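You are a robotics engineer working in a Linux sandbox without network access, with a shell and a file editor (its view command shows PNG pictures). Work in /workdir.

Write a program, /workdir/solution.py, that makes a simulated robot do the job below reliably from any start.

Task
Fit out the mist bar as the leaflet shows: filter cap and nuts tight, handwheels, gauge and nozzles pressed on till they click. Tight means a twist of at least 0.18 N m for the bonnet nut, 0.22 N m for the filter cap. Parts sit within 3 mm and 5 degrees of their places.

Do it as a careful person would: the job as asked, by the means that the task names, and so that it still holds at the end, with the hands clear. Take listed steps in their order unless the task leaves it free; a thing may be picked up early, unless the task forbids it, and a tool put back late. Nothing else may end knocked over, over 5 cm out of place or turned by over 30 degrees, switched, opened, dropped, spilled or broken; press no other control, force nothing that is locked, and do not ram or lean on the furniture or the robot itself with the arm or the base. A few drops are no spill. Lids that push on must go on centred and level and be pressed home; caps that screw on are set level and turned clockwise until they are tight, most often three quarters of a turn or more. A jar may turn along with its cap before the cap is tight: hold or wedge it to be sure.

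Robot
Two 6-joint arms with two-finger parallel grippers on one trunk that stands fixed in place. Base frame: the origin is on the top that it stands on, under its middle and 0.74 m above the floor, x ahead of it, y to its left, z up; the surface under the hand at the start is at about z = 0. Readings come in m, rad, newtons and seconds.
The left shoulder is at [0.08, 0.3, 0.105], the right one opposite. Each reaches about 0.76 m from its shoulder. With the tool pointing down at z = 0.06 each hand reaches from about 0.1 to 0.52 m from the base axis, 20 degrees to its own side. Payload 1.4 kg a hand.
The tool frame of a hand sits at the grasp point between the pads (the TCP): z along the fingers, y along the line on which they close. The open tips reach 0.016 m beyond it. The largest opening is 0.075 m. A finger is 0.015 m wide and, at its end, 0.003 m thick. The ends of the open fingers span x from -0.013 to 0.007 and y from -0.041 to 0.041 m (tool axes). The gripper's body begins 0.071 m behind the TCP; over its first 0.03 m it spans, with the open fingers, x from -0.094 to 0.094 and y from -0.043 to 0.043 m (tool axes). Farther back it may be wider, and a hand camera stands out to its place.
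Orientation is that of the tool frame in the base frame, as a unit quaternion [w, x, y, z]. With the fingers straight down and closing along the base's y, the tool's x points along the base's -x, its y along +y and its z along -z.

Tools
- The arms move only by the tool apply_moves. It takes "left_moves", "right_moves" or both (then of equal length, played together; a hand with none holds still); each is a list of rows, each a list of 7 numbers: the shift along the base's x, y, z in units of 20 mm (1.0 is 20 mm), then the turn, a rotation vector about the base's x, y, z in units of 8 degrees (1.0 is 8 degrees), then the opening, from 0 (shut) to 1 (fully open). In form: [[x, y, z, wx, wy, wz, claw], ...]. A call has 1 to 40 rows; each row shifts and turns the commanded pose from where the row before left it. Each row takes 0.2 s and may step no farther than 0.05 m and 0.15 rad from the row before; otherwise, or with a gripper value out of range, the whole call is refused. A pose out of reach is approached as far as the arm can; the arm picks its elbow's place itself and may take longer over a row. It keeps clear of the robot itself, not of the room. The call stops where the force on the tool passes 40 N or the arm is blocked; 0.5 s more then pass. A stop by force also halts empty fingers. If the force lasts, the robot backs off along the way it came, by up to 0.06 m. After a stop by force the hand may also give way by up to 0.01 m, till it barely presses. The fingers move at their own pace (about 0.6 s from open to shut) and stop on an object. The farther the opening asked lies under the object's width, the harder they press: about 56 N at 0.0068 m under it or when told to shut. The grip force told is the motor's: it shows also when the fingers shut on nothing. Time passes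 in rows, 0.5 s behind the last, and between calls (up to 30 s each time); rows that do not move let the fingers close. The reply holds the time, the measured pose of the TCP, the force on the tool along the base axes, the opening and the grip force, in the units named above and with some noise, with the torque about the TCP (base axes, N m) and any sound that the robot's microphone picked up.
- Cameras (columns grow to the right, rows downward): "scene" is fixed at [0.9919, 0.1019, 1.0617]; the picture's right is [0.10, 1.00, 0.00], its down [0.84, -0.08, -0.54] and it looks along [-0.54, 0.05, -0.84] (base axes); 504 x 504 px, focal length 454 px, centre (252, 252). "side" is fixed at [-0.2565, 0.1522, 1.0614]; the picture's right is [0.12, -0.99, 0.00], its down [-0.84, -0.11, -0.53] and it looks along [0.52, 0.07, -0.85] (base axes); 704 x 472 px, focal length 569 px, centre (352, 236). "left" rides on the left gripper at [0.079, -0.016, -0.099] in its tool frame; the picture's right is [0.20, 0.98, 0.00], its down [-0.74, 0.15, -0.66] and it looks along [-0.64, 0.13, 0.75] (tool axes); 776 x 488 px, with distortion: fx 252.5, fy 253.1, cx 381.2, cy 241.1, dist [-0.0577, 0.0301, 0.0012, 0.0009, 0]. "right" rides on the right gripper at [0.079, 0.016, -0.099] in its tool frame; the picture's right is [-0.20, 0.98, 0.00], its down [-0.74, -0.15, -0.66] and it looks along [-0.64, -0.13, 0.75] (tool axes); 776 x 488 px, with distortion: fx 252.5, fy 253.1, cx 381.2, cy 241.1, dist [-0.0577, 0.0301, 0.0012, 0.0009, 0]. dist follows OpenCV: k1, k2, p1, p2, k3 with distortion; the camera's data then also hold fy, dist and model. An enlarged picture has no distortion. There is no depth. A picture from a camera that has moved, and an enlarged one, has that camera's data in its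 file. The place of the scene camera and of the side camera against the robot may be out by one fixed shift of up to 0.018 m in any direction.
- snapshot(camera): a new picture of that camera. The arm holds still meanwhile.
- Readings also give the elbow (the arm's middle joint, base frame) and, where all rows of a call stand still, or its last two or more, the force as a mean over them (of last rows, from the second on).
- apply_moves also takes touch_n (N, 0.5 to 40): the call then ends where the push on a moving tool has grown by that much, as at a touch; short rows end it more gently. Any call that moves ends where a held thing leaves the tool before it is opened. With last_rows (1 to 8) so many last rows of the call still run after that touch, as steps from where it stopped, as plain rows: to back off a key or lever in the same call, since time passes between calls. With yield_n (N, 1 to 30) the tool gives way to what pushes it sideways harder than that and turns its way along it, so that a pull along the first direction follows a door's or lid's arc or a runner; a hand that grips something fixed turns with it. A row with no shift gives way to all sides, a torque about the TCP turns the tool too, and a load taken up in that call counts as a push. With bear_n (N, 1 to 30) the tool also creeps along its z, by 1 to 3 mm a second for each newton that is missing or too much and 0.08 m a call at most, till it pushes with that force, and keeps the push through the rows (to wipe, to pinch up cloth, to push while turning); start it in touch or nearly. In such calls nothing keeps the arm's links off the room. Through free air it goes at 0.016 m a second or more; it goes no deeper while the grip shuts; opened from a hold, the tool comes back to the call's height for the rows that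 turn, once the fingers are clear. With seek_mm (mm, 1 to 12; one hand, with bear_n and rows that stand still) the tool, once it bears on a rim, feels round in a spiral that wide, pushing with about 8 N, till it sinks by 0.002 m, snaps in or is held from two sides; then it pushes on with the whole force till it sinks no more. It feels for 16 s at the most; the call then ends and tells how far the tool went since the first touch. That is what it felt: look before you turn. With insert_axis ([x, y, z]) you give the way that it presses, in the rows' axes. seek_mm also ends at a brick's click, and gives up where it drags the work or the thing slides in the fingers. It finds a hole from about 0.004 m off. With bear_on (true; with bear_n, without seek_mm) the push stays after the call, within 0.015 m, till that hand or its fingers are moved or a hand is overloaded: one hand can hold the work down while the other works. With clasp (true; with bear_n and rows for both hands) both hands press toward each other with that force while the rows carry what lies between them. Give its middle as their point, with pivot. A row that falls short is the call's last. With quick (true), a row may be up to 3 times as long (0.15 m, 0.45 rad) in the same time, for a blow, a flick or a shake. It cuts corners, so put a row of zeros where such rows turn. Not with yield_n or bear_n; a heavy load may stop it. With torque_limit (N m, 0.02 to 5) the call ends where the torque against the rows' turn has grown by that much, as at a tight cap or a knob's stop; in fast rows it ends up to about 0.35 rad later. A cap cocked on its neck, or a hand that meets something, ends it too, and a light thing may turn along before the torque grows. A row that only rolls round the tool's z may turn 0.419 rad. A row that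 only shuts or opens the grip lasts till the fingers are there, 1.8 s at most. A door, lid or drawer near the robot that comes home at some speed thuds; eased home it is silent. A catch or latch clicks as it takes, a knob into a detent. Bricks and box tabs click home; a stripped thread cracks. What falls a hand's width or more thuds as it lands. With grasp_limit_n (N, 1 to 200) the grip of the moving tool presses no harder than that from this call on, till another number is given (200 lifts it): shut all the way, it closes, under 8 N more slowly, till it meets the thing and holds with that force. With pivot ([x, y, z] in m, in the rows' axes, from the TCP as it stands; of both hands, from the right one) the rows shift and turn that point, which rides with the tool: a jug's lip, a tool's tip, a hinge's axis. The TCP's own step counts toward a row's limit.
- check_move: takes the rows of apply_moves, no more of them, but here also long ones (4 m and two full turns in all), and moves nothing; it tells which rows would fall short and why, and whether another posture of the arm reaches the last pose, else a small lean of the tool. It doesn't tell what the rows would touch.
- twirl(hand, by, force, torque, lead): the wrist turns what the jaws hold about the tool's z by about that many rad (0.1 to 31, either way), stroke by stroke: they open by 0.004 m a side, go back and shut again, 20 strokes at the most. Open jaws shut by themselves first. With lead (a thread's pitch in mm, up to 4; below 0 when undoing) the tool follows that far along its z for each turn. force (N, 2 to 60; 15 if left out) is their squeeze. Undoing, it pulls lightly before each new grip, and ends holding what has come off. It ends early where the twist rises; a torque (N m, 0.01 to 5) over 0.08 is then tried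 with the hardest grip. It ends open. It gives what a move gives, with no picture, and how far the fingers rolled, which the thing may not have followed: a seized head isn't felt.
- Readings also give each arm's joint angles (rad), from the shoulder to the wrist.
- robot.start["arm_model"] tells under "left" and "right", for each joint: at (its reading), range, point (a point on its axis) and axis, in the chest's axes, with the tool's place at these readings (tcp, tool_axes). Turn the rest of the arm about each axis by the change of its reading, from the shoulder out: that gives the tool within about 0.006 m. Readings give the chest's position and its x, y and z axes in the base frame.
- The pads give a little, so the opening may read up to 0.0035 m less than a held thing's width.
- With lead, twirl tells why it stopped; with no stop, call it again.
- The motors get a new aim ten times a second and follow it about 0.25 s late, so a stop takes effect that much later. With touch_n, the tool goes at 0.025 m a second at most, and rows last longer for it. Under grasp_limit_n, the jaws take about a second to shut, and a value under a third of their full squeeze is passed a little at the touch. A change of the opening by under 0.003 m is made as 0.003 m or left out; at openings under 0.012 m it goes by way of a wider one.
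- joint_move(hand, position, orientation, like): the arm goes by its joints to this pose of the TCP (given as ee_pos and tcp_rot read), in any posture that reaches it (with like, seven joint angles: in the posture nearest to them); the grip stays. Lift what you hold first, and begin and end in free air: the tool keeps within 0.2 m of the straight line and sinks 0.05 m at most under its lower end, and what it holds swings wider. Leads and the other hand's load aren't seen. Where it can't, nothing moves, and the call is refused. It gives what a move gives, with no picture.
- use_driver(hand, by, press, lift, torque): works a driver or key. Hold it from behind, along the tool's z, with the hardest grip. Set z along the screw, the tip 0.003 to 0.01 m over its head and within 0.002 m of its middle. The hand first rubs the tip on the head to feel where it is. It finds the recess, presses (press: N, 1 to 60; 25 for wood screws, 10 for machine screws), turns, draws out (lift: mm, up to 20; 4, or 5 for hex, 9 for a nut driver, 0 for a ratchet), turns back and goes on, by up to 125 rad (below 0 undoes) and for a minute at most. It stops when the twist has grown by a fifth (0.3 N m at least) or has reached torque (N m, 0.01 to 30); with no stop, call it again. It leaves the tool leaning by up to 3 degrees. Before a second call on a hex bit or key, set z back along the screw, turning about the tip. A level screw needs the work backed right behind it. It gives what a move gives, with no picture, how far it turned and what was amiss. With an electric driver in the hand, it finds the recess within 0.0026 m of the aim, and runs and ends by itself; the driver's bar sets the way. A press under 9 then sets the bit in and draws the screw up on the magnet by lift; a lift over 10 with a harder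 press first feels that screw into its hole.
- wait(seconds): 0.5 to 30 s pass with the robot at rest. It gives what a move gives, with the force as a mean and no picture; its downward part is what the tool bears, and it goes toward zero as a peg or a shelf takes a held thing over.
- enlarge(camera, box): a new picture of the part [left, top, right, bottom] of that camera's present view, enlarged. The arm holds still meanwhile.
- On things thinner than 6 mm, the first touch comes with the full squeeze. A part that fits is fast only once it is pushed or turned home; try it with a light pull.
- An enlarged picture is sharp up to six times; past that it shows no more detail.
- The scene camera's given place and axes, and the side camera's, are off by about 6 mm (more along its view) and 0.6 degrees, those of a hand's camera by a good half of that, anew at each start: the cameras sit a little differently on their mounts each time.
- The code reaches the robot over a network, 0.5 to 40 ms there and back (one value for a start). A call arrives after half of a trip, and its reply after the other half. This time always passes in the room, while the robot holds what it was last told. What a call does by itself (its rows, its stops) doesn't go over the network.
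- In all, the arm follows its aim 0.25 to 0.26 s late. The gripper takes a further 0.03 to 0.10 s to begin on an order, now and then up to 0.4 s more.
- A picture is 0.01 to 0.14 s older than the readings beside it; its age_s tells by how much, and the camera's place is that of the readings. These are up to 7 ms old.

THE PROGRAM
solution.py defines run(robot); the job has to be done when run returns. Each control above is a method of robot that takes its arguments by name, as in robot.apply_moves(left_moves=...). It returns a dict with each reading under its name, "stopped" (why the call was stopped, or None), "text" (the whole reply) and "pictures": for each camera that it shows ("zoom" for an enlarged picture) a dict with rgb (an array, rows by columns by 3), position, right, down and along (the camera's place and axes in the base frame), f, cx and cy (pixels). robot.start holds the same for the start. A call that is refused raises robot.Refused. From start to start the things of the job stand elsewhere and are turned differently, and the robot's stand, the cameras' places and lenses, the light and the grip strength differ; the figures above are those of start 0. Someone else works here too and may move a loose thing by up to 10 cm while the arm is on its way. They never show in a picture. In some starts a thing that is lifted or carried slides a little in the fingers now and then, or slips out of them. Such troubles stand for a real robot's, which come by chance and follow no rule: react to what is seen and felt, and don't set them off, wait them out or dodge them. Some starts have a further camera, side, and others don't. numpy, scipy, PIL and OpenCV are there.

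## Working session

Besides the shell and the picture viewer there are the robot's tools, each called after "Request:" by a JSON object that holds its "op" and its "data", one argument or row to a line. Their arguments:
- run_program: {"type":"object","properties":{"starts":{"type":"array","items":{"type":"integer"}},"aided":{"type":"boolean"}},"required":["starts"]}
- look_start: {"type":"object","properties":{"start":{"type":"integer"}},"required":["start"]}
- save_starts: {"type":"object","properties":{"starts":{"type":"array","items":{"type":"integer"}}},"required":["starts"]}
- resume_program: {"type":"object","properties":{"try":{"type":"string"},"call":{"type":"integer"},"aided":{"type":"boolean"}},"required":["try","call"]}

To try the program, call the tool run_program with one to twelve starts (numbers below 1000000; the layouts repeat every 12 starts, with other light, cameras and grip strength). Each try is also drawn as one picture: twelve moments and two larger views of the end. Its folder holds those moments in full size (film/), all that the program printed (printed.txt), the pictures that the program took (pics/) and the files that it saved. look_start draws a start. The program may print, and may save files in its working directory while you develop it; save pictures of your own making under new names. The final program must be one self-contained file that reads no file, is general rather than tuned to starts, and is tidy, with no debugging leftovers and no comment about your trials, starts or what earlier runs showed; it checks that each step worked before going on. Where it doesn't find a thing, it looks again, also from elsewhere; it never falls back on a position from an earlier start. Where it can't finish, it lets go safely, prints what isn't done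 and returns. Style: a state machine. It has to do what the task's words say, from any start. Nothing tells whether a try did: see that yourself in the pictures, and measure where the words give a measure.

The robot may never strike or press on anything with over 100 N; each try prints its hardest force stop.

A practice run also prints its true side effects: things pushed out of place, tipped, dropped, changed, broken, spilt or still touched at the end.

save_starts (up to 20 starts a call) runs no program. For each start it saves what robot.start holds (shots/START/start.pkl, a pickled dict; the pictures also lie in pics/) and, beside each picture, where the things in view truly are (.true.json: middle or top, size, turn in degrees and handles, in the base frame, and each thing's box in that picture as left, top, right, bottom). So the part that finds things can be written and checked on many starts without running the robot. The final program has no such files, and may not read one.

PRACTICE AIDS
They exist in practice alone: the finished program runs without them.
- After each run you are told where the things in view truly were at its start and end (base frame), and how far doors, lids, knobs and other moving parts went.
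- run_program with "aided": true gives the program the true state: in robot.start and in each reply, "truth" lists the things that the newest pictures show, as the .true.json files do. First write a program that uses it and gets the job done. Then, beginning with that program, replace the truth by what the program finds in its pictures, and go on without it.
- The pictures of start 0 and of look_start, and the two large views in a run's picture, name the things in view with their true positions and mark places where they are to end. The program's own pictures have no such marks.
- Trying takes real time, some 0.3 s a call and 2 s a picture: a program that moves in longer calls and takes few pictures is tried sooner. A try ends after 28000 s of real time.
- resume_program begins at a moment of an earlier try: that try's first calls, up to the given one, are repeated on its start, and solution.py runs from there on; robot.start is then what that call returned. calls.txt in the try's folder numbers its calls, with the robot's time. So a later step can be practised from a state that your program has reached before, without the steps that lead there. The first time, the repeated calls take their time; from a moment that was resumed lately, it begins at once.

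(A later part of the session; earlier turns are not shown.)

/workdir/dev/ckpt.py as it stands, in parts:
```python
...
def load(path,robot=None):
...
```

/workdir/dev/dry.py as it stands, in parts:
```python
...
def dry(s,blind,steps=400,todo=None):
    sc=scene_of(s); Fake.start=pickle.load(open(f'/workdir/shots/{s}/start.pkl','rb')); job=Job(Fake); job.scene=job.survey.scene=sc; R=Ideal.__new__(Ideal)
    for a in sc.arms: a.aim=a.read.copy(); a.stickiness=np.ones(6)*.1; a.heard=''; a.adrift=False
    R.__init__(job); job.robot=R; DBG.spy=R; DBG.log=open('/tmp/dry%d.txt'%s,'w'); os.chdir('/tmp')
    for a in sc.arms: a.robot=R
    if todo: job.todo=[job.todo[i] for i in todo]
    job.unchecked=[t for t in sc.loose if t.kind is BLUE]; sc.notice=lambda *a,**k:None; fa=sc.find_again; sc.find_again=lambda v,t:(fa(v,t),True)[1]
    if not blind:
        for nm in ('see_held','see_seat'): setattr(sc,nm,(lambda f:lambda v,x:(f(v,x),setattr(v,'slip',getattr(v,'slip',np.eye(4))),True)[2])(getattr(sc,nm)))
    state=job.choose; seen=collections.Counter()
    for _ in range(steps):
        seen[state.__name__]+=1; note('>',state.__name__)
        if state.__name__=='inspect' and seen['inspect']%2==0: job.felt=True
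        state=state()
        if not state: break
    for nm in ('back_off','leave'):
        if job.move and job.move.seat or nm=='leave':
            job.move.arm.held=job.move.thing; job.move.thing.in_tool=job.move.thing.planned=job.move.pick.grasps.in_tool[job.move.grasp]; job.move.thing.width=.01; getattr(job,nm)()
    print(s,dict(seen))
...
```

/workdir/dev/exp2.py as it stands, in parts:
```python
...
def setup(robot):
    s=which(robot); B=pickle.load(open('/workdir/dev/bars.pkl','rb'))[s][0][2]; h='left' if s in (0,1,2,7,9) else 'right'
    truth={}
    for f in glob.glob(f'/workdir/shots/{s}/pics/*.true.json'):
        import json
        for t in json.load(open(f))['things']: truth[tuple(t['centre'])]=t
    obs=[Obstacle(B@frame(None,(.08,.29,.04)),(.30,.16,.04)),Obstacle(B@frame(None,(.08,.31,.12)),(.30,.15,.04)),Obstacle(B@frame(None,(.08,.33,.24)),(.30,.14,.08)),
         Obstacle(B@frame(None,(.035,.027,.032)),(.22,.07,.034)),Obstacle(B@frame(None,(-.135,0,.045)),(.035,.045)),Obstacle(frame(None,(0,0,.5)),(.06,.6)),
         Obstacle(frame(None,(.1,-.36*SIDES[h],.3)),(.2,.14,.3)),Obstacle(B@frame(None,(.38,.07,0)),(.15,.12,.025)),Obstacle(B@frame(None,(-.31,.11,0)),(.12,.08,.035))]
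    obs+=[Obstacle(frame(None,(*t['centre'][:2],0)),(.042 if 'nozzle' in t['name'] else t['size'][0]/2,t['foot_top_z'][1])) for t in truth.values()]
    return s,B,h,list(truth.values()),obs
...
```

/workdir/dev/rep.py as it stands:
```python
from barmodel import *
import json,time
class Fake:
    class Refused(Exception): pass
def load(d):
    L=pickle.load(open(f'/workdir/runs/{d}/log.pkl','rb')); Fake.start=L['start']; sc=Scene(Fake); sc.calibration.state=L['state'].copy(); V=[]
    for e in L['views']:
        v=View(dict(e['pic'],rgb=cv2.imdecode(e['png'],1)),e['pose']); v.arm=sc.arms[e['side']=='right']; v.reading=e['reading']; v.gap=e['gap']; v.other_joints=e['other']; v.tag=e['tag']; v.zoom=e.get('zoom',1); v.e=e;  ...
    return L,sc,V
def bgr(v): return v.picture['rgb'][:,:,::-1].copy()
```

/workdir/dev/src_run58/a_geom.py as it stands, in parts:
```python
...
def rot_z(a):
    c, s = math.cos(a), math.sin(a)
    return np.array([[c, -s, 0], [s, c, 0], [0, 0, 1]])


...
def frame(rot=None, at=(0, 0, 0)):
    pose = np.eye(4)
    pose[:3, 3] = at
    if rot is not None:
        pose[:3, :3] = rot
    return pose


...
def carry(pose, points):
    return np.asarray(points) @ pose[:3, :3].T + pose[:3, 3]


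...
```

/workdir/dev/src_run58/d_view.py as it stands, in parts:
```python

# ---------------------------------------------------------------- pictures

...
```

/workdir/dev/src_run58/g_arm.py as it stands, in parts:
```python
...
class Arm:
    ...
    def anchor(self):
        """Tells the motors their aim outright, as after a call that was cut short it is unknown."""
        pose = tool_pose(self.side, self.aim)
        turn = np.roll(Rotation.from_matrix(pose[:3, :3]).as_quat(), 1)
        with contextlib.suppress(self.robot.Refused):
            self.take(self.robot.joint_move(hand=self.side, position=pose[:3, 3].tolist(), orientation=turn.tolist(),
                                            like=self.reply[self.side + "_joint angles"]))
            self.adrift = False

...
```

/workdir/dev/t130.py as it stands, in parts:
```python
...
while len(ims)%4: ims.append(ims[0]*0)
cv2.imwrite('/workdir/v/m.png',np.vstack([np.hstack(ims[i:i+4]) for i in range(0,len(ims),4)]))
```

```bash
cd /workdir && cat > dev/t133.py <<'E'
"""overhead views of the table in bar coordinates"""
from t23 import *
import pickle
B=pickle.load(open('/workdir/dev/bars.pkl','rb')); print(type(B), B[0] if 0 in B else None)
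tiles=[]
for s in range(12):
    st=pickle.load(open(f'/workdir/shots/{s}/start.pkl','rb')); b=np.array(B[s])
    bar=b if b.shape==(4,4) else frame(rot_z(b[2]),(b[0],b[1],0))
    X,Y=np.meshgrid(np.arange(-1,1.1,.0035),np.arange(.6,-.6,-.0035)); P=carry(bar,np.c_[X.ravel(),Y.ravel(),0*X.ravel()])
    im=np.zeros(X.shape+(3,),np.uint8)
    for cam in ('side','scene'):
        p=st['pictures'].get(cam)
        if not p: continue
        d=P-p['position']; z=d@p['along']; u=(d@p['right'])/z*p['f']+p['cx']; v=(d@p['down'])/z*p['f']+p['cy']
        w=cv2.remap(np.asarray(p['rgb'])[:,:,::-1].copy(),u.reshape(X.shape).astype('f4'),v.reshape(X.shape).astype('f4'),1)
        m=w.any(-1); im[m]=w[m]
    f=lambda x,y:(int((x+1)/.0035),int((.6-y)/.0035))
    cv2.rectangle(im,f(-.6,.305),f(.7,-.37),(0,0,255),1); cv2.putText(im,str(s),(4,20),0,.7,(0,255,255),2); tiles.append(im)
cv2.imwrite('/workdir/v/m.png',np.vstack([np.hstack(tiles[i:i+3]) for i in range(0,12,3)]))
E
cd dev && python t133.py
```

```text
<class 'dict'> [(np.float64(0.6453509246321071), 'side', array([[-0.7053,  0.7089,  0.0023,  0.4565],
       [-0.7089, -0.7053,  0.0007,  0.1799],
       [ 0.0021, -0.0012,  1.    , -0.0005],
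       [ 0.    ,  0.    ,  0.    ,  1.    ]]))]Traceback (most recent call last):
  File "/workdir/dev/t133.py", line 7, in <module>
    st=pickle.load(open(f'/workdir/shots/{s}/start.pkl','rb')); b=np.array(B[s])
                                                                  ~~~~~~~~^^^^^^
ValueError: setting an array element with a sequence. The requested array has an inhomogeneous shape after 2 dimensions. The detected shape was (1, 3) + inhomogeneous part.
```

```bash
cd /workdir/dev && sed -i 's/b=np.array(B\[s\])/b=np.array(B[s][0][2])/' t133.py && python t133.py >/dev/null
```

```text
(no output)
```

View /workdir/v/m.png

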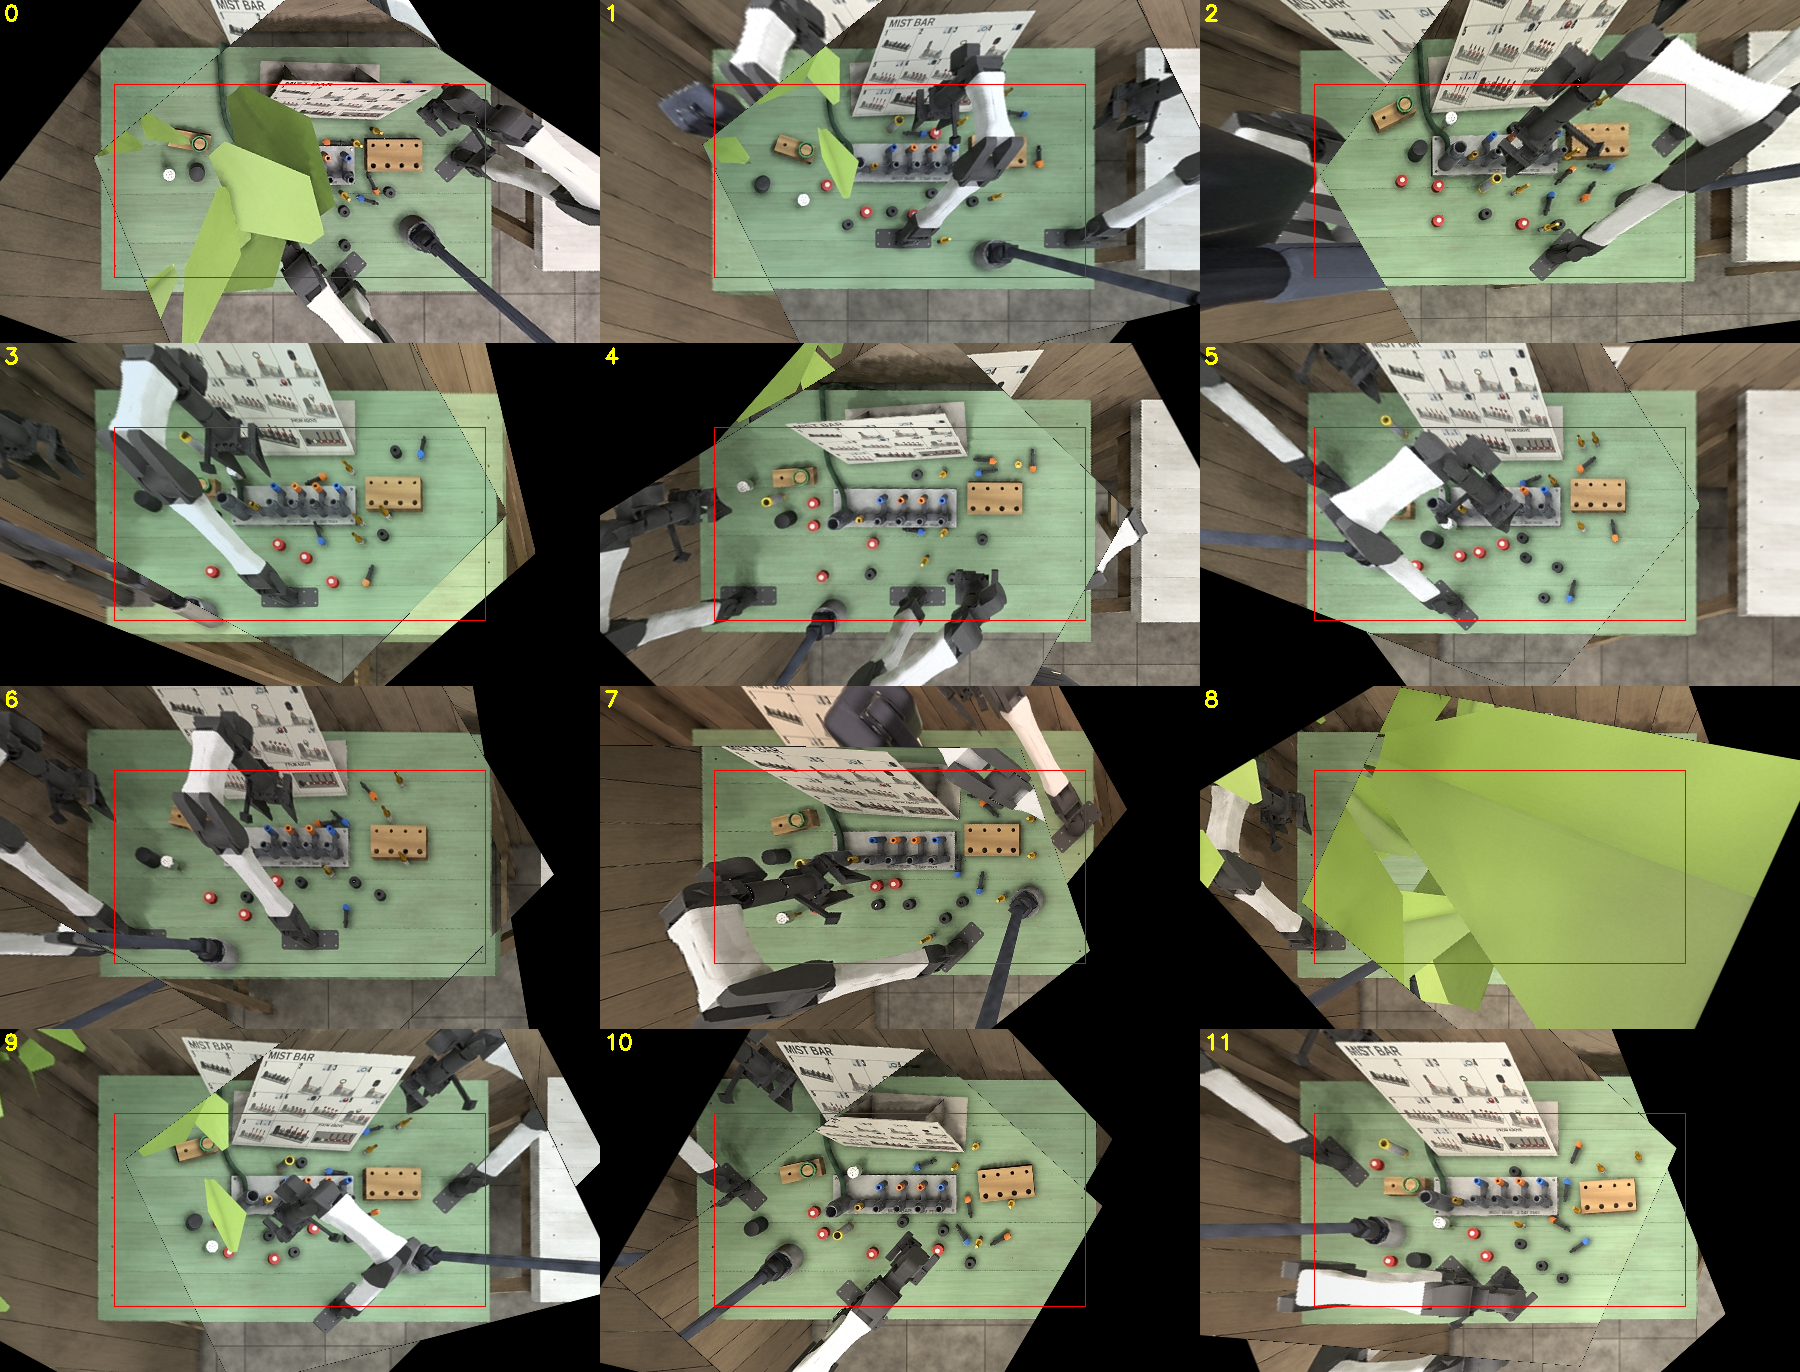

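```bash
cd /workdir && grep -a -E "known|MOVE cartridge|MISSED|NOT THERE|no move|NO WAY|BAULK|RESCUE|LOST" runs/058_start85/log.txt | cut -c1-200 | head -40; cat src/i_plan.py; cat dev/t123.py
```

```text
56 t135 known 4 []
254 t489 MOVE cartridge [203. -8.6 29. ] left tilt 0 h [0. 0. 44.] skew 0 cost 0.0401 seat [210. 0. 40.5]
295 t554 MOVE cartridge [466.6 114.8 29. ] left tilt 7.5 h [0. 0. 44.] skew 0 cost 0.0428 seat [140. 0. 40.5]
331 t607 MOVE cartridge [566.3 -40.8 29. ] left tilt 37.5 h [0. 0. 44.] skew 0 cost 2.52 seat [0. 0. 40.5]
373 t665 MOVE cartridge [53.5 169.7 29. ] left tilt 0 h [0. 0. 44.] skew 0 cost 3.42 seat [70. 0. 40.5]
376 t668 NO WAY
376 t668 MOVE cartridge [53.5 169.7 29. ] left tilt -7.5 h [0. 0. 44.] skew 0 cost 5.79 seat [70. 0. 40.5]
379 t671 NO WAY
379 t671 MOVE cartridge [53.5 169.7 29. ] right tilt 52.5 h [0. 0. 44.] skew 0 cost 6.38 seat [70. 0. 40.5]
383 t678 NO WAY
383 t678 MOVE cartridge [53.5 169.7 29. ] left tilt 30 h [0. 0. 57.] skew 0 cost 6.55 seat [70. 0. 40.5]
386 t680 NO WAY
386 t680 MOVE cartridge [53.5 169.7 29. ] left tilt -7.5 h [0. 0. 57.] skew 0 cost 8.62 seat [70. 0. 40.5]
389 t683 NO WAY
389 t683 MOVE cartridge [53.5 169.7 29. ] right tilt 52.5 h [0. 0. 44.] skew 0 cost 8.71 seat [70. 0. 40.5]
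392 t686 NO WAY
392 t686 MOVE cartridge [53.5 169.7 29. ] left tilt -7.5 h [0. 0. 57.] skew 0 cost 9.91 seat [70. 0. 40.5]
395 t689 NO WAY
395 t689 MOVE cartridge [53.5 169.7 29. ] left tilt -7.5 h [0. 0. 44.] skew 0 cost 10.3 seat [70. 0. 40.5]
398 t692 NO WAY
398 t692 MOVE cartridge [53.5 169.7 29. ] right tilt -22.5 h [0. 0. 44.] skew 0 cost 5.33 table [185.5 -90.7 0. ]
401 t696 NO WAY
401 t696 MOVE cartridge [53.5 169.7 29. ] right tilt 37.5 h [0. 0. 44.] skew 0 cost 5.83 table [160.6 -40.6 0. ]
404 t699 NO WAY
404 t699 MOVE cartridge [53.5 169.7 29. ] right tilt 37.5 h [0. 0. 44.] skew 0 cost 6.17 table [185.6 -40.7 0. ]
410 t710 MOVE cartridge [52.9 173. 29. ] right tilt -60 h [0. 0. 57.] skew 0 cost 8.27 table [135.6 -65.5 0. ]
413 t718 NO WAY
413 t718 MOVE cartridge [52.9 173. 29. ] right tilt 0 h [0. 0. 44.] skew 0 cost 9.36 table [160.6 -40.6 0. ]
416 t726 NO WAY
416 t726 MOVE cartridge [52.9 173. 29. ] right tilt -7.5 h [0. 0. 44.] skew 0 cost 9.13 table [135.6 -40.5 0. ]
419 t734 NO WAY
419 t734 MOVE cartridge [52.9 173. 29. ] right tilt 30 h [0. 0. 44.] skew 0 cost 9.55 table [135.6 -40.5 0. ]
422 t743 NO WAY
422 t743 MOVE cartridge [52.9 173. 29. ] right tilt 15 h [0. 0. 44.] skew 0 cost 10.3 table [185.6 -40.6 0. ]
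425 t751 NO WAY
425 t751 MOVE cartridge [52.9 173. 29. ] left tilt -38.4 h [0. 0. 44.] skew 0 cost 10.6 table [135.5 -90.5 0. ]
430 t775 NO WAY
430 t775 MOVE cartridge [52.9 173. 29. ] left tilt -8.21 h [0. 0. 56.9] skew 0 cost 12.6 table [135.6 -65.5 0. ]
435 t798 NO WAY
435 t798 MOVE cartridge [52.9 173. 29. ] left tilt 33.7 h [0. 0. 55.9] skew 0 cost 12.4 table [160.6 -40.6 0. ]


# ---------------------------------------------------------------- routes

PARKED = np.array([0, -0.72, 1.85, 1.44, 0, 0])
STAND_GUARD = obstacles_of(Body(STAND[:2], np.eye(4)), 3 * MM) + obstacles_of(Body(STAND[2:], np.eye(4)), 0.014)


def foot_guard(side):
    """The room round an arm's foot that the robot keeps its hands out of."""
    foot = frame(None, shoulder(side) * [1, 1, 0])
    return [Obstacle(foot, (0.031, 0.108, 0.053)), Obstacle(foot, (0.037, 0.101, 0.02), 3 * MM), Obstacle(foot, (0, 0.093), 0.058)]


def arm_guard(side, joints):
    """The room round one arm, and round the stand, that the other arm keeps out of."""
    links = link_poses(side, joints)
    bodies = [Body(PALM + WRIST + fingers(OPEN), links[-1])] + [Body(solids, links[i]) for i, solids in LIMBS]
    return [obstacle for body in bodies for obstacle in obstacles_of(body, 0.03)] + STAND_GUARD + foot_guard(side)


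PARKED_GUARDS = {side: arm_guard(side, PARKED) for side in SIDES}


class Room:
    """What one arm has to keep clear of, and by what share it may cut into the usual margins."""

    def __init__(self, scene, arm, leave_out=(), slack=0.0):
        self.scene, self.arm, self.side, self.slack = scene, arm, arm.side, slack
        other = scene.other(arm)
        self.other_now, self.other_parked = arm_guard(other.side, other.joints), PARKED_GUARDS[other.side]
        self.foot = foot_guard(arm.side)
        bar = scene.bar
        self.things = obstacles_of(Body(BAR, bar)) + obstacles_of(Body(HOSE + WALL, bar), 3 * MM)
        for thing in scene.fitted:
            self.things += [] if thing in leave_out else obstacles_of(Body(thing.solids, bar @ thing.pose))
        for thing in scene.loose:
            self.things += [] if thing in leave_out else obstacles_of(thing, 0.6 * thing.blur + 2 * MM * (thing.kind is LEAFLET))
        if not scene.all_of(LEAFLET):
            self.things += obstacles_of(Body(LEAFLET.solids, bar @ at_mm(40, 150)), 0.04) + obstacles_of(Body(LEAFLET.solids, bar @ at_mm(40, 220)), 0.06)

    def from_robot(self, joints, tool_balls, other):
        """The clearance between the hand and the rest of the robot, which goes by its readings."""
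        joints = joints - self.arm.bias(0)
        links = link_poses(self.side, joints)
        hand = placed(links[-1], tool_balls)
        local = (hand[..., :3] - links[1][..., None, :3, 3]) @ links[1][..., :3, :3]
        local[..., 2] -= np.clip(local[..., 2], 0, 0.26)
        own = (np.linalg.norm(local + [7 * MM, 0, 0], axis=-1) - hand[..., 3] - 0.047).min(-1)
        return np.minimum(own, np.minimum(clearance(hand, self.foot, 0.05), clearance(arm_balls(self.side, joints, tool_balls), other, 0.05)))

    def clear(self, joints, tool_balls):
        """The clearance of each set of joint angles from things, and its height over the table."""
        balls = arm_balls(self.side, joints, tool_balls)
        return (np.minimum(clearance(balls, self.things), self.from_robot(joints, tool_balls, self.other_now) + 8 * MM),
                height_over_table(balls[..., :len(tool_balls), :]) - self.scene.floor)

    def tool_balls(self):
        arm = self.arm
        balls = hand_balls(self.side, max(arm.gap, arm.opening))
        return np.r_[balls, placed(arm.held.in_tool, part_balls(arm.held.kind))] if arm.held else balls

    def route(self, start, goal):
        """Joint angles to pass on a free way between two sets of them, or None."""
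        balls, chance = self.tool_balls(), np.random.default_rng(0)
        ends = np.array([start, goal])
        spare, places = np.minimum(*self.clear(ends, balls)), tool_pose(self.side, ends)[:, :3, 3]

        def free(a, b, widening):
            joints = np.linspace(a, b, 2 + int(np.abs(b - a) @ [40, 40, 35, 20, 15, 10]))
            away = np.linalg.norm(tool_pose(self.side, joints)[:, None, :3, 3] - places, axis=-1)
            needed = np.minimum((spare - 1.5 * MM + widening * np.maximum(away - 0.01, 0)).min(1), 0.022)
            return (np.minimum(*self.clear(joints, balls)) > needed).all()

        def way_out(end, attempt):
            if attempt == 0:
                return self.arm.solve(self.arm.raised(tool_pose(self.side, end), 0.06))[0]
            if attempt < 5:
                return end - [0, 0.12 * attempt, 0, 0, 0, 0]
            return (end + (PARKED - end) * [0, 1, 1, 1, 1, 1] * chance.uniform(0, 0.9)
                    + chance.normal([0, -0.1, -0.15, 0, 0, 0], [0.2, 0.15, 0.3, 0.2, 0.2, 0.3]))

        if free(start, goal, 0.17):
            return [goal]
        exits = [[[start]], [[goal]]]
        for widening, attempt in itertools.product((0.17, 0.08, 0.02), range(40)):
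            for found, others in zip(exits, exits[::-1]):
                stem = found[min(attempt % 2, len(found) - 1)]
                way = stem + [np.clip(way_out(stem[-1], attempt), LOWEST + 0.08, HIGHEST - 0.08)]
                if free(*way[-2:], widening):
                    found.append(way)
                    for other in others[:1] + others[1:][-3:]:
                        if free(way[-1], other[-1], widening):
                            return (way + other[::-1] if found is exits[0] else other + way[::-1])[1:]
        return None

    def permits(self, *legs):
        """Tells whether the arm may follow some legs. Near its own body the robot is asked."""
        return self.from_robot(self.arm.rows_of(legs), self.tool_balls(), self.other_now).min() > 0.03 or self.arm.reaches(*legs)

    def travel(self, goal, onward=(), **options):
        """Takes the arm to joint angles by a free way, if it may go on from there along some legs. Tells whether it got there."""
        legs = [(via, FAST) for via in self.route(self.arm.joints, goal) or ()]
        return bool(legs) and self.permits(*legs, *onward) and self.arm.follow(*legs, **options)

    def outlooks(self, chance, count=400):
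        """Postures, high and clear of everything, from which the hand may look at the table."""
        joints = chance.uniform([-1.7, -0.6, 0.6, 0.6, -0.7, -1.9], [1.7, 1.0, 2.3, 1.45, 0.7, 1.9], (count, 6))
        joints = joints[tool_pose(self.side, joints)[:, 2, 2] < -0.45]
        beside, height = self.clear(joints, self.tool_balls())
        return joints[(beside > 0.028) & (height > 0.025) & (height + self.scene.floor > 0.1)]

    def camera_view(self, joints):
        return View(self.arm.lens, tool_pose(self.side, joints) @ self.arm.camera_in_tool())
from pv import *
import glob,time
for lay in range(12):
  for d in sorted(glob.glob('/workdir/runs/04[58]_start*')):
    if int(d[-2:])%12!=lay or not os.path.exists(d+'/log.txt') or lay%2!=int(sys.argv[1]): continue
    run=d.split('/')[-1]; txt=open(d+'/log.txt',errors='replace').read()
    if 'bar views' not in txt: continue
    last=int(re.search(r'(\d+) t\d+ bar views',txt).group(1)); job=job_at(run,last); sc=job.scene; vs=[]
    for n,_,v in views(run,5,last,job):
        if not 2.95<v.zoom<3.15: sc.see_bar(v); vs.append(v)
    sc.loose=[]; sc.spot_leaflet(vs); show=lambda:[((inverse(sc.bar)@l.pose)[:2,3]*1e3).round().astype(int).tolist()+[round(math.atan2(*(inverse(sc.bar)@l.pose)[1::-1,0])/DEG)] for l in sc.all_of(LEAFLET)]
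    a=show()
    for groups in ((FIXTURES,), (FIXTURES, PARTS)):
        for v in vs: sc.see_bar(v); sc.notice(v,groups)
    print(lay,run,a,show(),[(k.name,len(sc.all_of(k))) for k in FIXTURES+PARTS if len(sc.all_of(k))>k.count])
```

```bash
cd /workdir && grep -a -n -E "MOVE cartridge|MISSED|NOT THERE|no move|NO WAY|BAULK|RESCUE|LOST|FITTED cart" runs/058_start85/log.txt | cut -c1-200 | tail -n +40 | head -40; python - <<'E'
import pickle
L=pickle.load(open('/workdir/runs/058_start85/log.pkl','rb'))['log']
for e in L:
    if 373<=e['n']<=470 and e['name']=='check_move': print(e['n'],[k for k in e['args']], len(list(e['args'].values())[0]), e['r'].get('text','')[:330].replace('\n',' | '))
E
cat src/g_arm.py | sed -n 1,215p
```

```text
462:430 t775 MOVE cartridge [52.9 173. 29. ] left tilt -8.21 h [0. 0. 56.9] skew 0 cost 12.6 table [135.6 -65.5 0. ]
464:435 t798 NO WAY
466:435 t798 MOVE cartridge [52.9 173. 29. ] left tilt 33.7 h [0. 0. 55.9] skew 0 cost 12.4 table [160.6 -40.6 0. ]
468:438 t819 NO WAY
470:438 t819 MOVE cartridge [52.9 173. 29. ] left tilt 13.9 h [0. 0. 41.8] skew 0 cost 13 table [160.6 -65.6 0. ]
472:441 t838 NO WAY
474:441 t838 MOVE cartridge [52.9 173. 29. ] left tilt 42.6 h [0. 0. 48.5] skew 15 cost 13.3 table [135.6 -65.5 0. ]
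476:444 t859 NO WAY
478:444 t859 MOVE cartridge [52.9 173. 29. ] left tilt -34.5 h [0. 0. 51.6] skew 0 cost 13.6 table [185.6 -65.6 0. ]
480:447 t879 NO WAY
482:447 t879 MOVE cartridge [52.9 173. 29. ] left tilt -7.5 h [0. 0. 57.] skew 0 cost 13.2 seat [70. 0. 40.5]
484:450 t901 NO WAY
486:450 t901 MOVE cartridge [52.9 173. 29. ] left tilt -22.5 h [0. 0. 44.] skew 0 cost 13.8 table [135.6 -65.5 0. ]
488:453 t923 NO WAY
490:453 t923 MOVE cartridge [52.9 173. 29. ] left tilt 19.1 h [0. 0. 41.6] skew 0 cost 14.2 table [185.6 -40.6 0. ]
492:456 t944 NO WAY
494:456 t944 MOVE cartridge [52.9 173. 29. ] left tilt -47 h [0. 0. 57.] skew 0 cost 14.8 table [185.6 -65.6 0. ]
496:459 t966 NO WAY
498:459 t966 MOVE cartridge [52.9 173. 29. ] right tilt 0 h [0. -2.9 41.4] skew 0 cost 14.9 table [185.6 -65.6 0. ]
520:488 t1026 MOVE cartridge [184.6 -64.8 29. ] left tilt 0 h [0. 0. 44.] skew 0 cost 0.0342 seat [70. 0. 40.5]
563:528 t1090 FITTED cartridge
376 ['left_moves'] 34 left hand would fall short: row 30, 31, 32, 33 (row 30: the arm would meet the robot's body; short by 0.005 m and 0.0 rad; no clear posture reaches the last pose from here)
379 ['left_moves'] 35 left hand would fall short: row 31, 32, 33, 34 (row 31: the arm would meet the robot's body; short by 0.006 m and 0.0 rad; no clear posture reaches the last pose from here)
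383 ['right_moves'] 27 right hand would fall short: row 23, 24, 25, 26 (row 23: the arm would meet the robot's body; short by 0.004 m and 0.0 rad; no clear posture reaches the last pose from here; it does with the tool turned by [-0.244, -0.349, -0.314] rad about the base axes)
386 ['left_moves'] 28 left hand would fall short: row 27 (row 27: the arm would meet the robot's body; short by 0.004 m and 0.0 rad; no clear posture reaches the last pose from here)
389 ['left_moves'] 28 left hand would fall short: row 26, 27, 28 (row 26: the arm would meet the robot's body; short by 0.006 m and 0.0 rad; no clear posture reaches the last pose from here)
392 ['right_moves'] 29 right hand would fall short: row 24, 25, 26, 27, 28 (row 24: the arm would meet the robot's body; short by 0.005 m and 0.0 rad; no clear posture reaches the last pose from here)
395 ['left_moves'] 31 left hand would fall short: row 29, 30, 31 (row 29: the arm would meet the robot's body; short by 0.006 m and 0.0 rad; no clear posture reaches the last pose from here)
398 ['left_moves'] 23 left hand would fall short: row 19, 20, 21, 22 (row 19: the arm would meet the robot's body; short by 0.006 m and 0.0 rad; no clear posture reaches the last pose from here)
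401 ['right_moves'] 30 right hand would fall short: row 25, 26, 27, 28, 29 (row 25: the arm would meet the robot's body; short by 0.004 m and 0.0 rad; no clear posture reaches the last pose from here)
404 ['right_moves'] 31 right hand would fall short: row 27, 28, 29, 30, 31 (row 27: the arm would meet the robot's body; short by 0.006 m and 0.017 rad; no clear posture reaches the last pose from here)
407 ['right_moves'] 31 every row is in reach
410 ['right_moves'] 6 right hand would fall short: row 3, 4 (row 3: the arm would meet the robot's body; short by 0.005 m and 0.017 rad; no clear posture reaches the last pose from here)
413 ['right_moves'] 35 right hand would fall short: row 32, 33, 34 (row 32: the arm would meet the robot's body; short by 0.004 m and 0.0 rad; no clear posture reaches the last pose from here)
416 ['right_moves'] 25 right hand would fall short: row 21, 22, 23, 24 (row 21: the arm would meet the robot's body; short by 0.005 m and 0.017 rad; no clear posture reaches the last pose from here)
419 ['right_moves'] 37 right hand would fall short: row 33, 34, 35, 36, 37 (row 33: the arm would meet the robot's body; short by 0.007 m and 0.0 rad; no clear posture reaches the last pose from here)
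422 ['right_moves'] 38 right hand would fall short: row 33, 36, 37 (row 33: the arm would meet the robot's body; short by 0.003 m and 0.0 rad; no clear posture reaches the last pose from here; it does with the tool turned by [0.035, -0.454, -0.262] rad about the base axes)
425 ['right_moves'] 24 right hand would fall short: row 22, 23, 24 (row 22: the arm would meet the robot's body; short by 0.008 m and 0.017 rad; no clear posture reaches the last pose from here)
426 ['right_moves'] 31 every row is in reach
430 ['left_moves'] 30 left hand would fall short: row 17, 18, 19, 20, 21, 22, 23, 24, 25, 26, 27, 28, 29, 30 (row 17: the arm would meet the robot's body; short by 0.007 m and 0.105 rad; no clear posture reaches the last pose from here)
435 ['left_moves'] 22 left hand would fall short: row 20, 21 (row 20: the arm would meet the robot's body; short by 0.006 m and 0.0 rad; no clear posture reaches the last pose from here)
438 ['left_moves'] 24 left hand would fall short: row 19, 20, 21, 22, 23, 24 (row 19: the arm would meet the robot's body; short by 0.009 m and 0.0 rad; no clear posture reaches the last pose from here)
441 ['left_moves'] 29 left hand would fall short: row 24, 25, 26, 27, 28 (row 24: the arm would meet the robot's body; short by 0.006 m and 0.0 rad; no clear posture reaches the last pose from here)
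444 ['left_moves'] 33 left hand would fall short: row 22, 23, 26, 28, 29, 30, 31 (row 22: the arm would meet the robot's body; short by 0.01 m and 0.07 rad; no clear posture reaches the last pose from here)
447 ['left_moves'] 22 left hand would fall short: row 17, 18, 19, 20 (row 17: the arm would meet the robot's body; short by 0.004 m and 0.0 rad; no clear posture reaches the last pose from here)
450 ['left_moves'] 26 left hand would fall short: row 24, 25, 26 (row 24: the arm would meet the robot's body; short by 0.006 m and 0.0 rad; no clear posture reaches the last pose from here)
453 ['left_moves'] 24 left hand would fall short: row 18, 19, 20, 21, 22, 23 (row 18: the arm would meet the robot's body; short by 0.004 m and 0.0 rad; no clear posture reaches the last pose from here)
456 ['left_moves'] 28 left hand would fall short: row 23, 24, 25, 26, 27, 28 (row 23: the arm would meet the robot's body; short by 0.008 m and 0.0 rad; no clear posture reaches the last pose from here)
459 ['left_moves'] 22 left hand would fall short: row 11, 12, 13, 14, 15, 16, 17, 18, 19, 20, 21, 22 (row 11: the arm would meet the robot's body; short by 0.006 m and 0.052 rad; no clear posture reaches the last pose from here)
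462 ['right_moves'] 28 every row is in reach
465 ['right_moves'] 7 every row is in reach


# ---------------------------------------------------------------- arms

VERBOSE = False  #D
OPEN, STRETCHED = 0.075, 0.65
FAST, SLOW = 0.04, 0.01
STIFFNESS = np.array([80.0, 80, 80, 10, 10, 10])
FRICTION, FRICTION_PER_LOAD = np.array([8, 5, 9, 10, 12, 11]) * MM, np.array([2, 2, 1.5, 7, 7, 7]) * MM
FLEX = np.array([1.1, 1.0, 3.0, 5.0]) * MM
PLAY, SAG = np.array([1.5, 1, 0.4, 1, 1, 1.6]) * MM, np.array([0, -2, -2, -2, 0, 0]) * MM


class Calibration:
    """A Kalman filter for the place of the bar, and for each arm's joint offsets, camera mount, give under load and play at the base."""

    def __init__(self):
        self.state = np.r_[np.zeros(3), np.zeros(12), FLEX, PLAY[0], np.zeros(12), FLEX, PLAY[0]]
        self.loosen()

    def loosen(self):
        arm = [0.01, 0.012, 0.02, 0.03, 0.03, 0.06] + [0.004] * 3 + [0.006] * 3 + [0.0004, 0.0005, 0.003, 0.003, 0.0011]
        self.doubt = np.diag(np.r_[0.02, 0.02, 0.06, arm, arm] ** 2)

    def of(self, side, state=None):
        return (self.state if state is None else state)[3:].reshape(2, -1)[int(side == "right")]

    def bar(self, state=None):
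        x, y, yaw = (self.state if state is None else state)[:3]
        return frame(rot_z(yaw), (x, y, 0))

    def slopes(self, pose_of):
        """How a pose, given as a function of the state, changes with it."""
        pose = pose_of(self.state)
        return np.array([step_between(pose, pose_of(self.state + step)) for step in np.eye(len(self.state)) * 1e-6]).T / 1e-6

    def learn(self, view, solids, seen, others, noise, guess, least=0.45):
        """Fits solids to a view; `seen` gives their pose as a function of the state. Returns the fit if it is sound."""
        pose, slopes = seen(self.state), self.slopes(seen)
        doubt = slopes @ self.doubt @ slopes.T + noise
        reach = np.clip(2.5 * math.sqrt(np.linalg.eigvalsh(doubt[:3, :3])[-1]), 2 * MM, 0.014)
        fit = Fit(view, Body(solids, pose), others, doubt, reach, guess(pose, reach))
        if fit.match < least or fit.points < 30:
            return None
        softening = np.linalg.inv(np.eye(6) + fit.knowledge @ noise)
        self.doubt = np.linalg.inv(np.linalg.inv(self.doubt) + slopes.T @ softening @ fit.knowledge @ slopes)
        self.doubt = (self.doubt + self.doubt.T) / 2
        self.state = self.state + self.doubt @ slopes.T @ softening @ fit.evidence
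        return fit


class Arm:
    """One arm. Poses and joint angles are the true ones as far as the calibration knows them; the aim that is
    sent to the motors leads them by each joint's sag, friction and play."""

    def __init__(self, robot, side, calibration):
        self.robot, self.side, self.calibration = robot, side, calibration
        self.lens = robot.start["pictures"][side]
        self.read, self.lag = None, np.zeros(6)
        self.stickiness, self.push = np.ones(6), np.zeros(6)
        self.take(robot.start)
        self.aim, self.opening, self.adrift, self.heard = self.read.copy(), OPEN, False, ""
        self.mount = inverse(tool_pose(side, self.read)) @ picture_pose(self.lens)
        self.held, self.failures = None, []

    def take(self, reply):
        """Keeps the readings of a reply."""
        side, sign = self.side, -SIDES[self.side]
        q = reply[side + "_joint angles"]
        rough = np.array([sign * q[0], q[1], q[3], q[4], sign * (q[5] - math.pi / 2), sign * q[6]])
        slopes = jacobian(side, rough)[:3]
        read = rough + slopes.T @ np.linalg.solve(slopes @ slopes.T + 0.12 ** 2 * np.eye(3), reply[side + "_ee_pos"] - tool_pose(side, rough)[:3, 3])
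        if self.read is not None:
            self.lag = np.clip(self.lag - (read - self.read) / np.maximum(self.play(), 0.4 * MM), -1, 1)
        self.read, self.gap = read, reply[side + "_finger_gap"]
        self.wrench = np.r_[reply[side + "_contact_force"], reply[side + "_torque"]]
        self.reply = reply

    def play(self, state=None):
        """How far each joint stays behind its reading once it moves; `lag` is the share of that which is taken up."""
        return np.r_[self.calibration.of(self.side, state)[16], PLAY[1:]]

    def bias(self, torques, state=None):
        """How far the joints are beyond their readings when they bear these torques."""
        own = self.calibration.of(self.side, state)
        return own[:6] + np.r_[0, own[12:16], 0] * torques

    def true(self, reading, state=None):
        read, lag = reading
        return read + lag * self.play(state) + self.bias(gravity(self.side, read), state)

    @property
    def joints(self):
        return self.read + self.lag * self.play() + self.bias(gravity(self.side, self.read) - torques_for(self.side, self.read, self.push))

    @property
    def pose(self):
        return tool_pose(self.side, self.joints)

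    def camera_in_tool(self, state=None):
        return stepped(self.mount, self.calibration.of(self.side, state)[6:12])

    def camera(self, reading, state=None):
        return tool_pose(self.side, self.true(reading, state)) @ self.camera_in_tool(state)

    def row(self, step):
        return np.r_[step / np.repeat([0.02, 8 * DEG], 3), self.opening / OPEN].tolist()

    def rows_to(self, aims):
        rows, last = [], self.aim
        for aim in aims:
            span = step_between(*tool_pose(self.side, np.array([last, aim])))
            count = 1 + int(max(norm(span[:3]) / 0.042, norm(span[3:]) / 0.13, np.abs(aim - last).max() / 0.2))
            poses = tool_pose(self.side, np.linspace(last, aim, count + 1))
            rows += [self.row(step_between(a, b)) for a, b in itertools.pairwise(poses)]
            last = aim
        return rows

    def solve(self, poses):
        """The joint angles for tool poses, and how far inside the motors' ranges they are (below 0: out of reach)."""
        joints, beyond = solve_joints(self.side, poses)
        return joints, self.inside(joints) - beyond

    def inside(self, joints):
        reading = joints - self.bias(0)
        return np.minimum(reading - LOWEST, HIGHEST - reading).min(-1)

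    def raised(self, tools, by):
        """Tool poses so much higher. With the arm nearly stretched they swing up about its shoulder, to stay within reach."""
        joints, far = self.solve(tools)[0], np.linalg.norm(tools[..., :2, 3] - shoulder(self.side)[:2], axis=-1) - LINKS[1, 0]
        swung = by * np.interp(joints[..., 2], (0.9, 1.3), (1, 0))
        joints[..., 1] -= swung / far
        return frames(np.eye(3), np.multiply.outer(by - swung, UP)) @ tool_pose(self.side, joints)

    def anchor(self):
        """Tells the motors their aim outright, as after a call that was cut short it is unknown."""
        pose = tool_pose(self.side, self.aim)
        turn = np.roll(Rotation.from_matrix(pose[:3, :3]).as_quat(), 1)
        with contextlib.suppress(self.robot.Refused):
            self.take(self.robot.joint_move(hand=self.side, position=pose[:3, 3].tolist(), orientation=turn.tolist(),
                                            like=self.reply[self.side + "_joint angles"]))
            self.adrift = False

    def send(self, aims, opening=None, **options):
        """Plays aims (joint angles as read) as rows. Tells whether all of them were played."""
        if self.adrift:
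            self.anchor()
        aims = np.clip(aims, LOWEST - [0, 0, 0.07, 0, 0, 0], HIGHEST)
        self.opening = self.opening if opening is None else float(np.clip(opening, 0, OPEN))
        rows, self.aim = self.rows_to(aims), aims[-1]
        for first in range(0, len(rows), 40):
            reply = self.robot.apply_moves(**{self.side + "_moves": rows[first:first + 40]}, **options)
            self.take(reply)
            self.heard += " ".join(line for line in reply["text"].splitlines() if "heard" in line)
            if reply["stopped"] or "out of reach" in reply["text"]:
                note('cut short:', reply['stopped'], [l for l in reply['text'].splitlines() if 'reach' in l])  #D
                self.aim, self.adrift, self.push = self.read.copy(), True, np.zeros(6)
                return False
        return True

    def rows_of(self, legs):
        """The joint angles, row by row, along legs: each is a path of joint angles and its pace in metres a row."""
        goals = [self.joints]
        for path, pace in legs:
            goals += list(eased(self.side, np.r_[goals[-1:], np.atleast_2d(path)], pace))
        return np.array(goals)

    def leads(self, goals, pushes):
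        """The aims that take the joints through some goals while the tool pushes, and for the last of them each joint's
        friction, the way it goes and the angle at which it took that way."""
        aims, last, turned, way, slack = [], goals[0], goals[0], np.zeros(6), -self.lag
        for goal, push in zip(goals[1:], pushes):
            moved = np.abs(goal - last) > 1.5 * MM
            turned = np.where(moved & (np.sign(goal - last) != way), last, turned)
            way, last = np.where(moved, np.sign(goal - last), way), np.where(moved, goal, last)
            slack = np.where(way == 0, slack, way)
            load = torques_for(self.side, goal, push)
            borne = gravity(self.side, goal) - load
            aims.append(goal - self.bias(borne) + SAG + slack * self.play() + way * self.friction(borne) + load / STIFFNESS)
        return aims, self.friction(borne), way, turned

    def reaches(self, *legs):
        """Asks the robot whether it would follow some legs without meeting itself."""
        if self.adrift:
            self.anchor()
        aims = np.array(self.leads(self.rows_of(legs), itertools.repeat(np.zeros(6)))[0])
        poses = tool_pose(self.side, np.r_[[self.aim], aims[::-(1 + len(aims) // 40)][::-1]])
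        rows = [self.row(step_between(a, b)) for a, b in itertools.pairwise(poses)]
        return "every row is in reach" in self.robot.check_move(**{self.side + "_moves": rows})["text"]

    def follow(self, *legs, rest=2, free=True, push=(0,) * 6, **options):
        """Goes along legs while its push (a force, and its moment about the base's origin) changes to the one given.
        In free air it learns the joints' friction."""
        goals, push = list(self.rows_of(legs)), np.array(push, float)
        ramp = 1 + int(norm(push[:3] - self.push[:3]) / 3)
        goals += goals[-1:] * max(ramp + 1 - len(goals), 0)
        aims, friction, way, turned = self.leads(goals, [self.push + (push - self.push) * min(row / ramp, 1) for row in range(1, len(goals))])
        self.push = push
        played = self.send(aims + aims[-1:] * rest + [aims[-1] - way * friction], **options)
        short = (goals[-1] - self.joints) * (np.abs(goals[-1] - turned) > 12 * MM) * np.abs(way)
        note('   short', short * 1e3, 'way', way.astype(int), 'free' if free else '') if VERBOSE else 0  #D
        if played and free and goals[-1][2] > 1.1 and legs and legs[-1][1] < FAST:
            self.stickiness = np.clip(self.stickiness * (1 + 0.08 * way * np.clip(short, -8 * MM, 8 * MM) / friction), 0.7, 1.4)
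        return played

    def exerted(self):  #D
        return np.linalg.lstsq(jacobian(self.side, self.joints).T, STIFFNESS * (self.aim - self.read - SAG), rcond=1e-3)[0]  #D
  #D
    def dip(self, point, depth):
        """Lowers a point of the tool by the shoulder joint alone, step by step till it is there or stands on something.
        The other joints stick and keep it on its way."""
        top, first, slope = carry(self.pose, point)[2], self.joints[1], -self.slopes(point)[2, 1]
        friction, aim = self.friction(gravity(self.side, self.read))[1], self.aim.copy()
        aim[1] = self.read[1] + SAG[1] + 0.7 * friction
        for _ in range(16):
```

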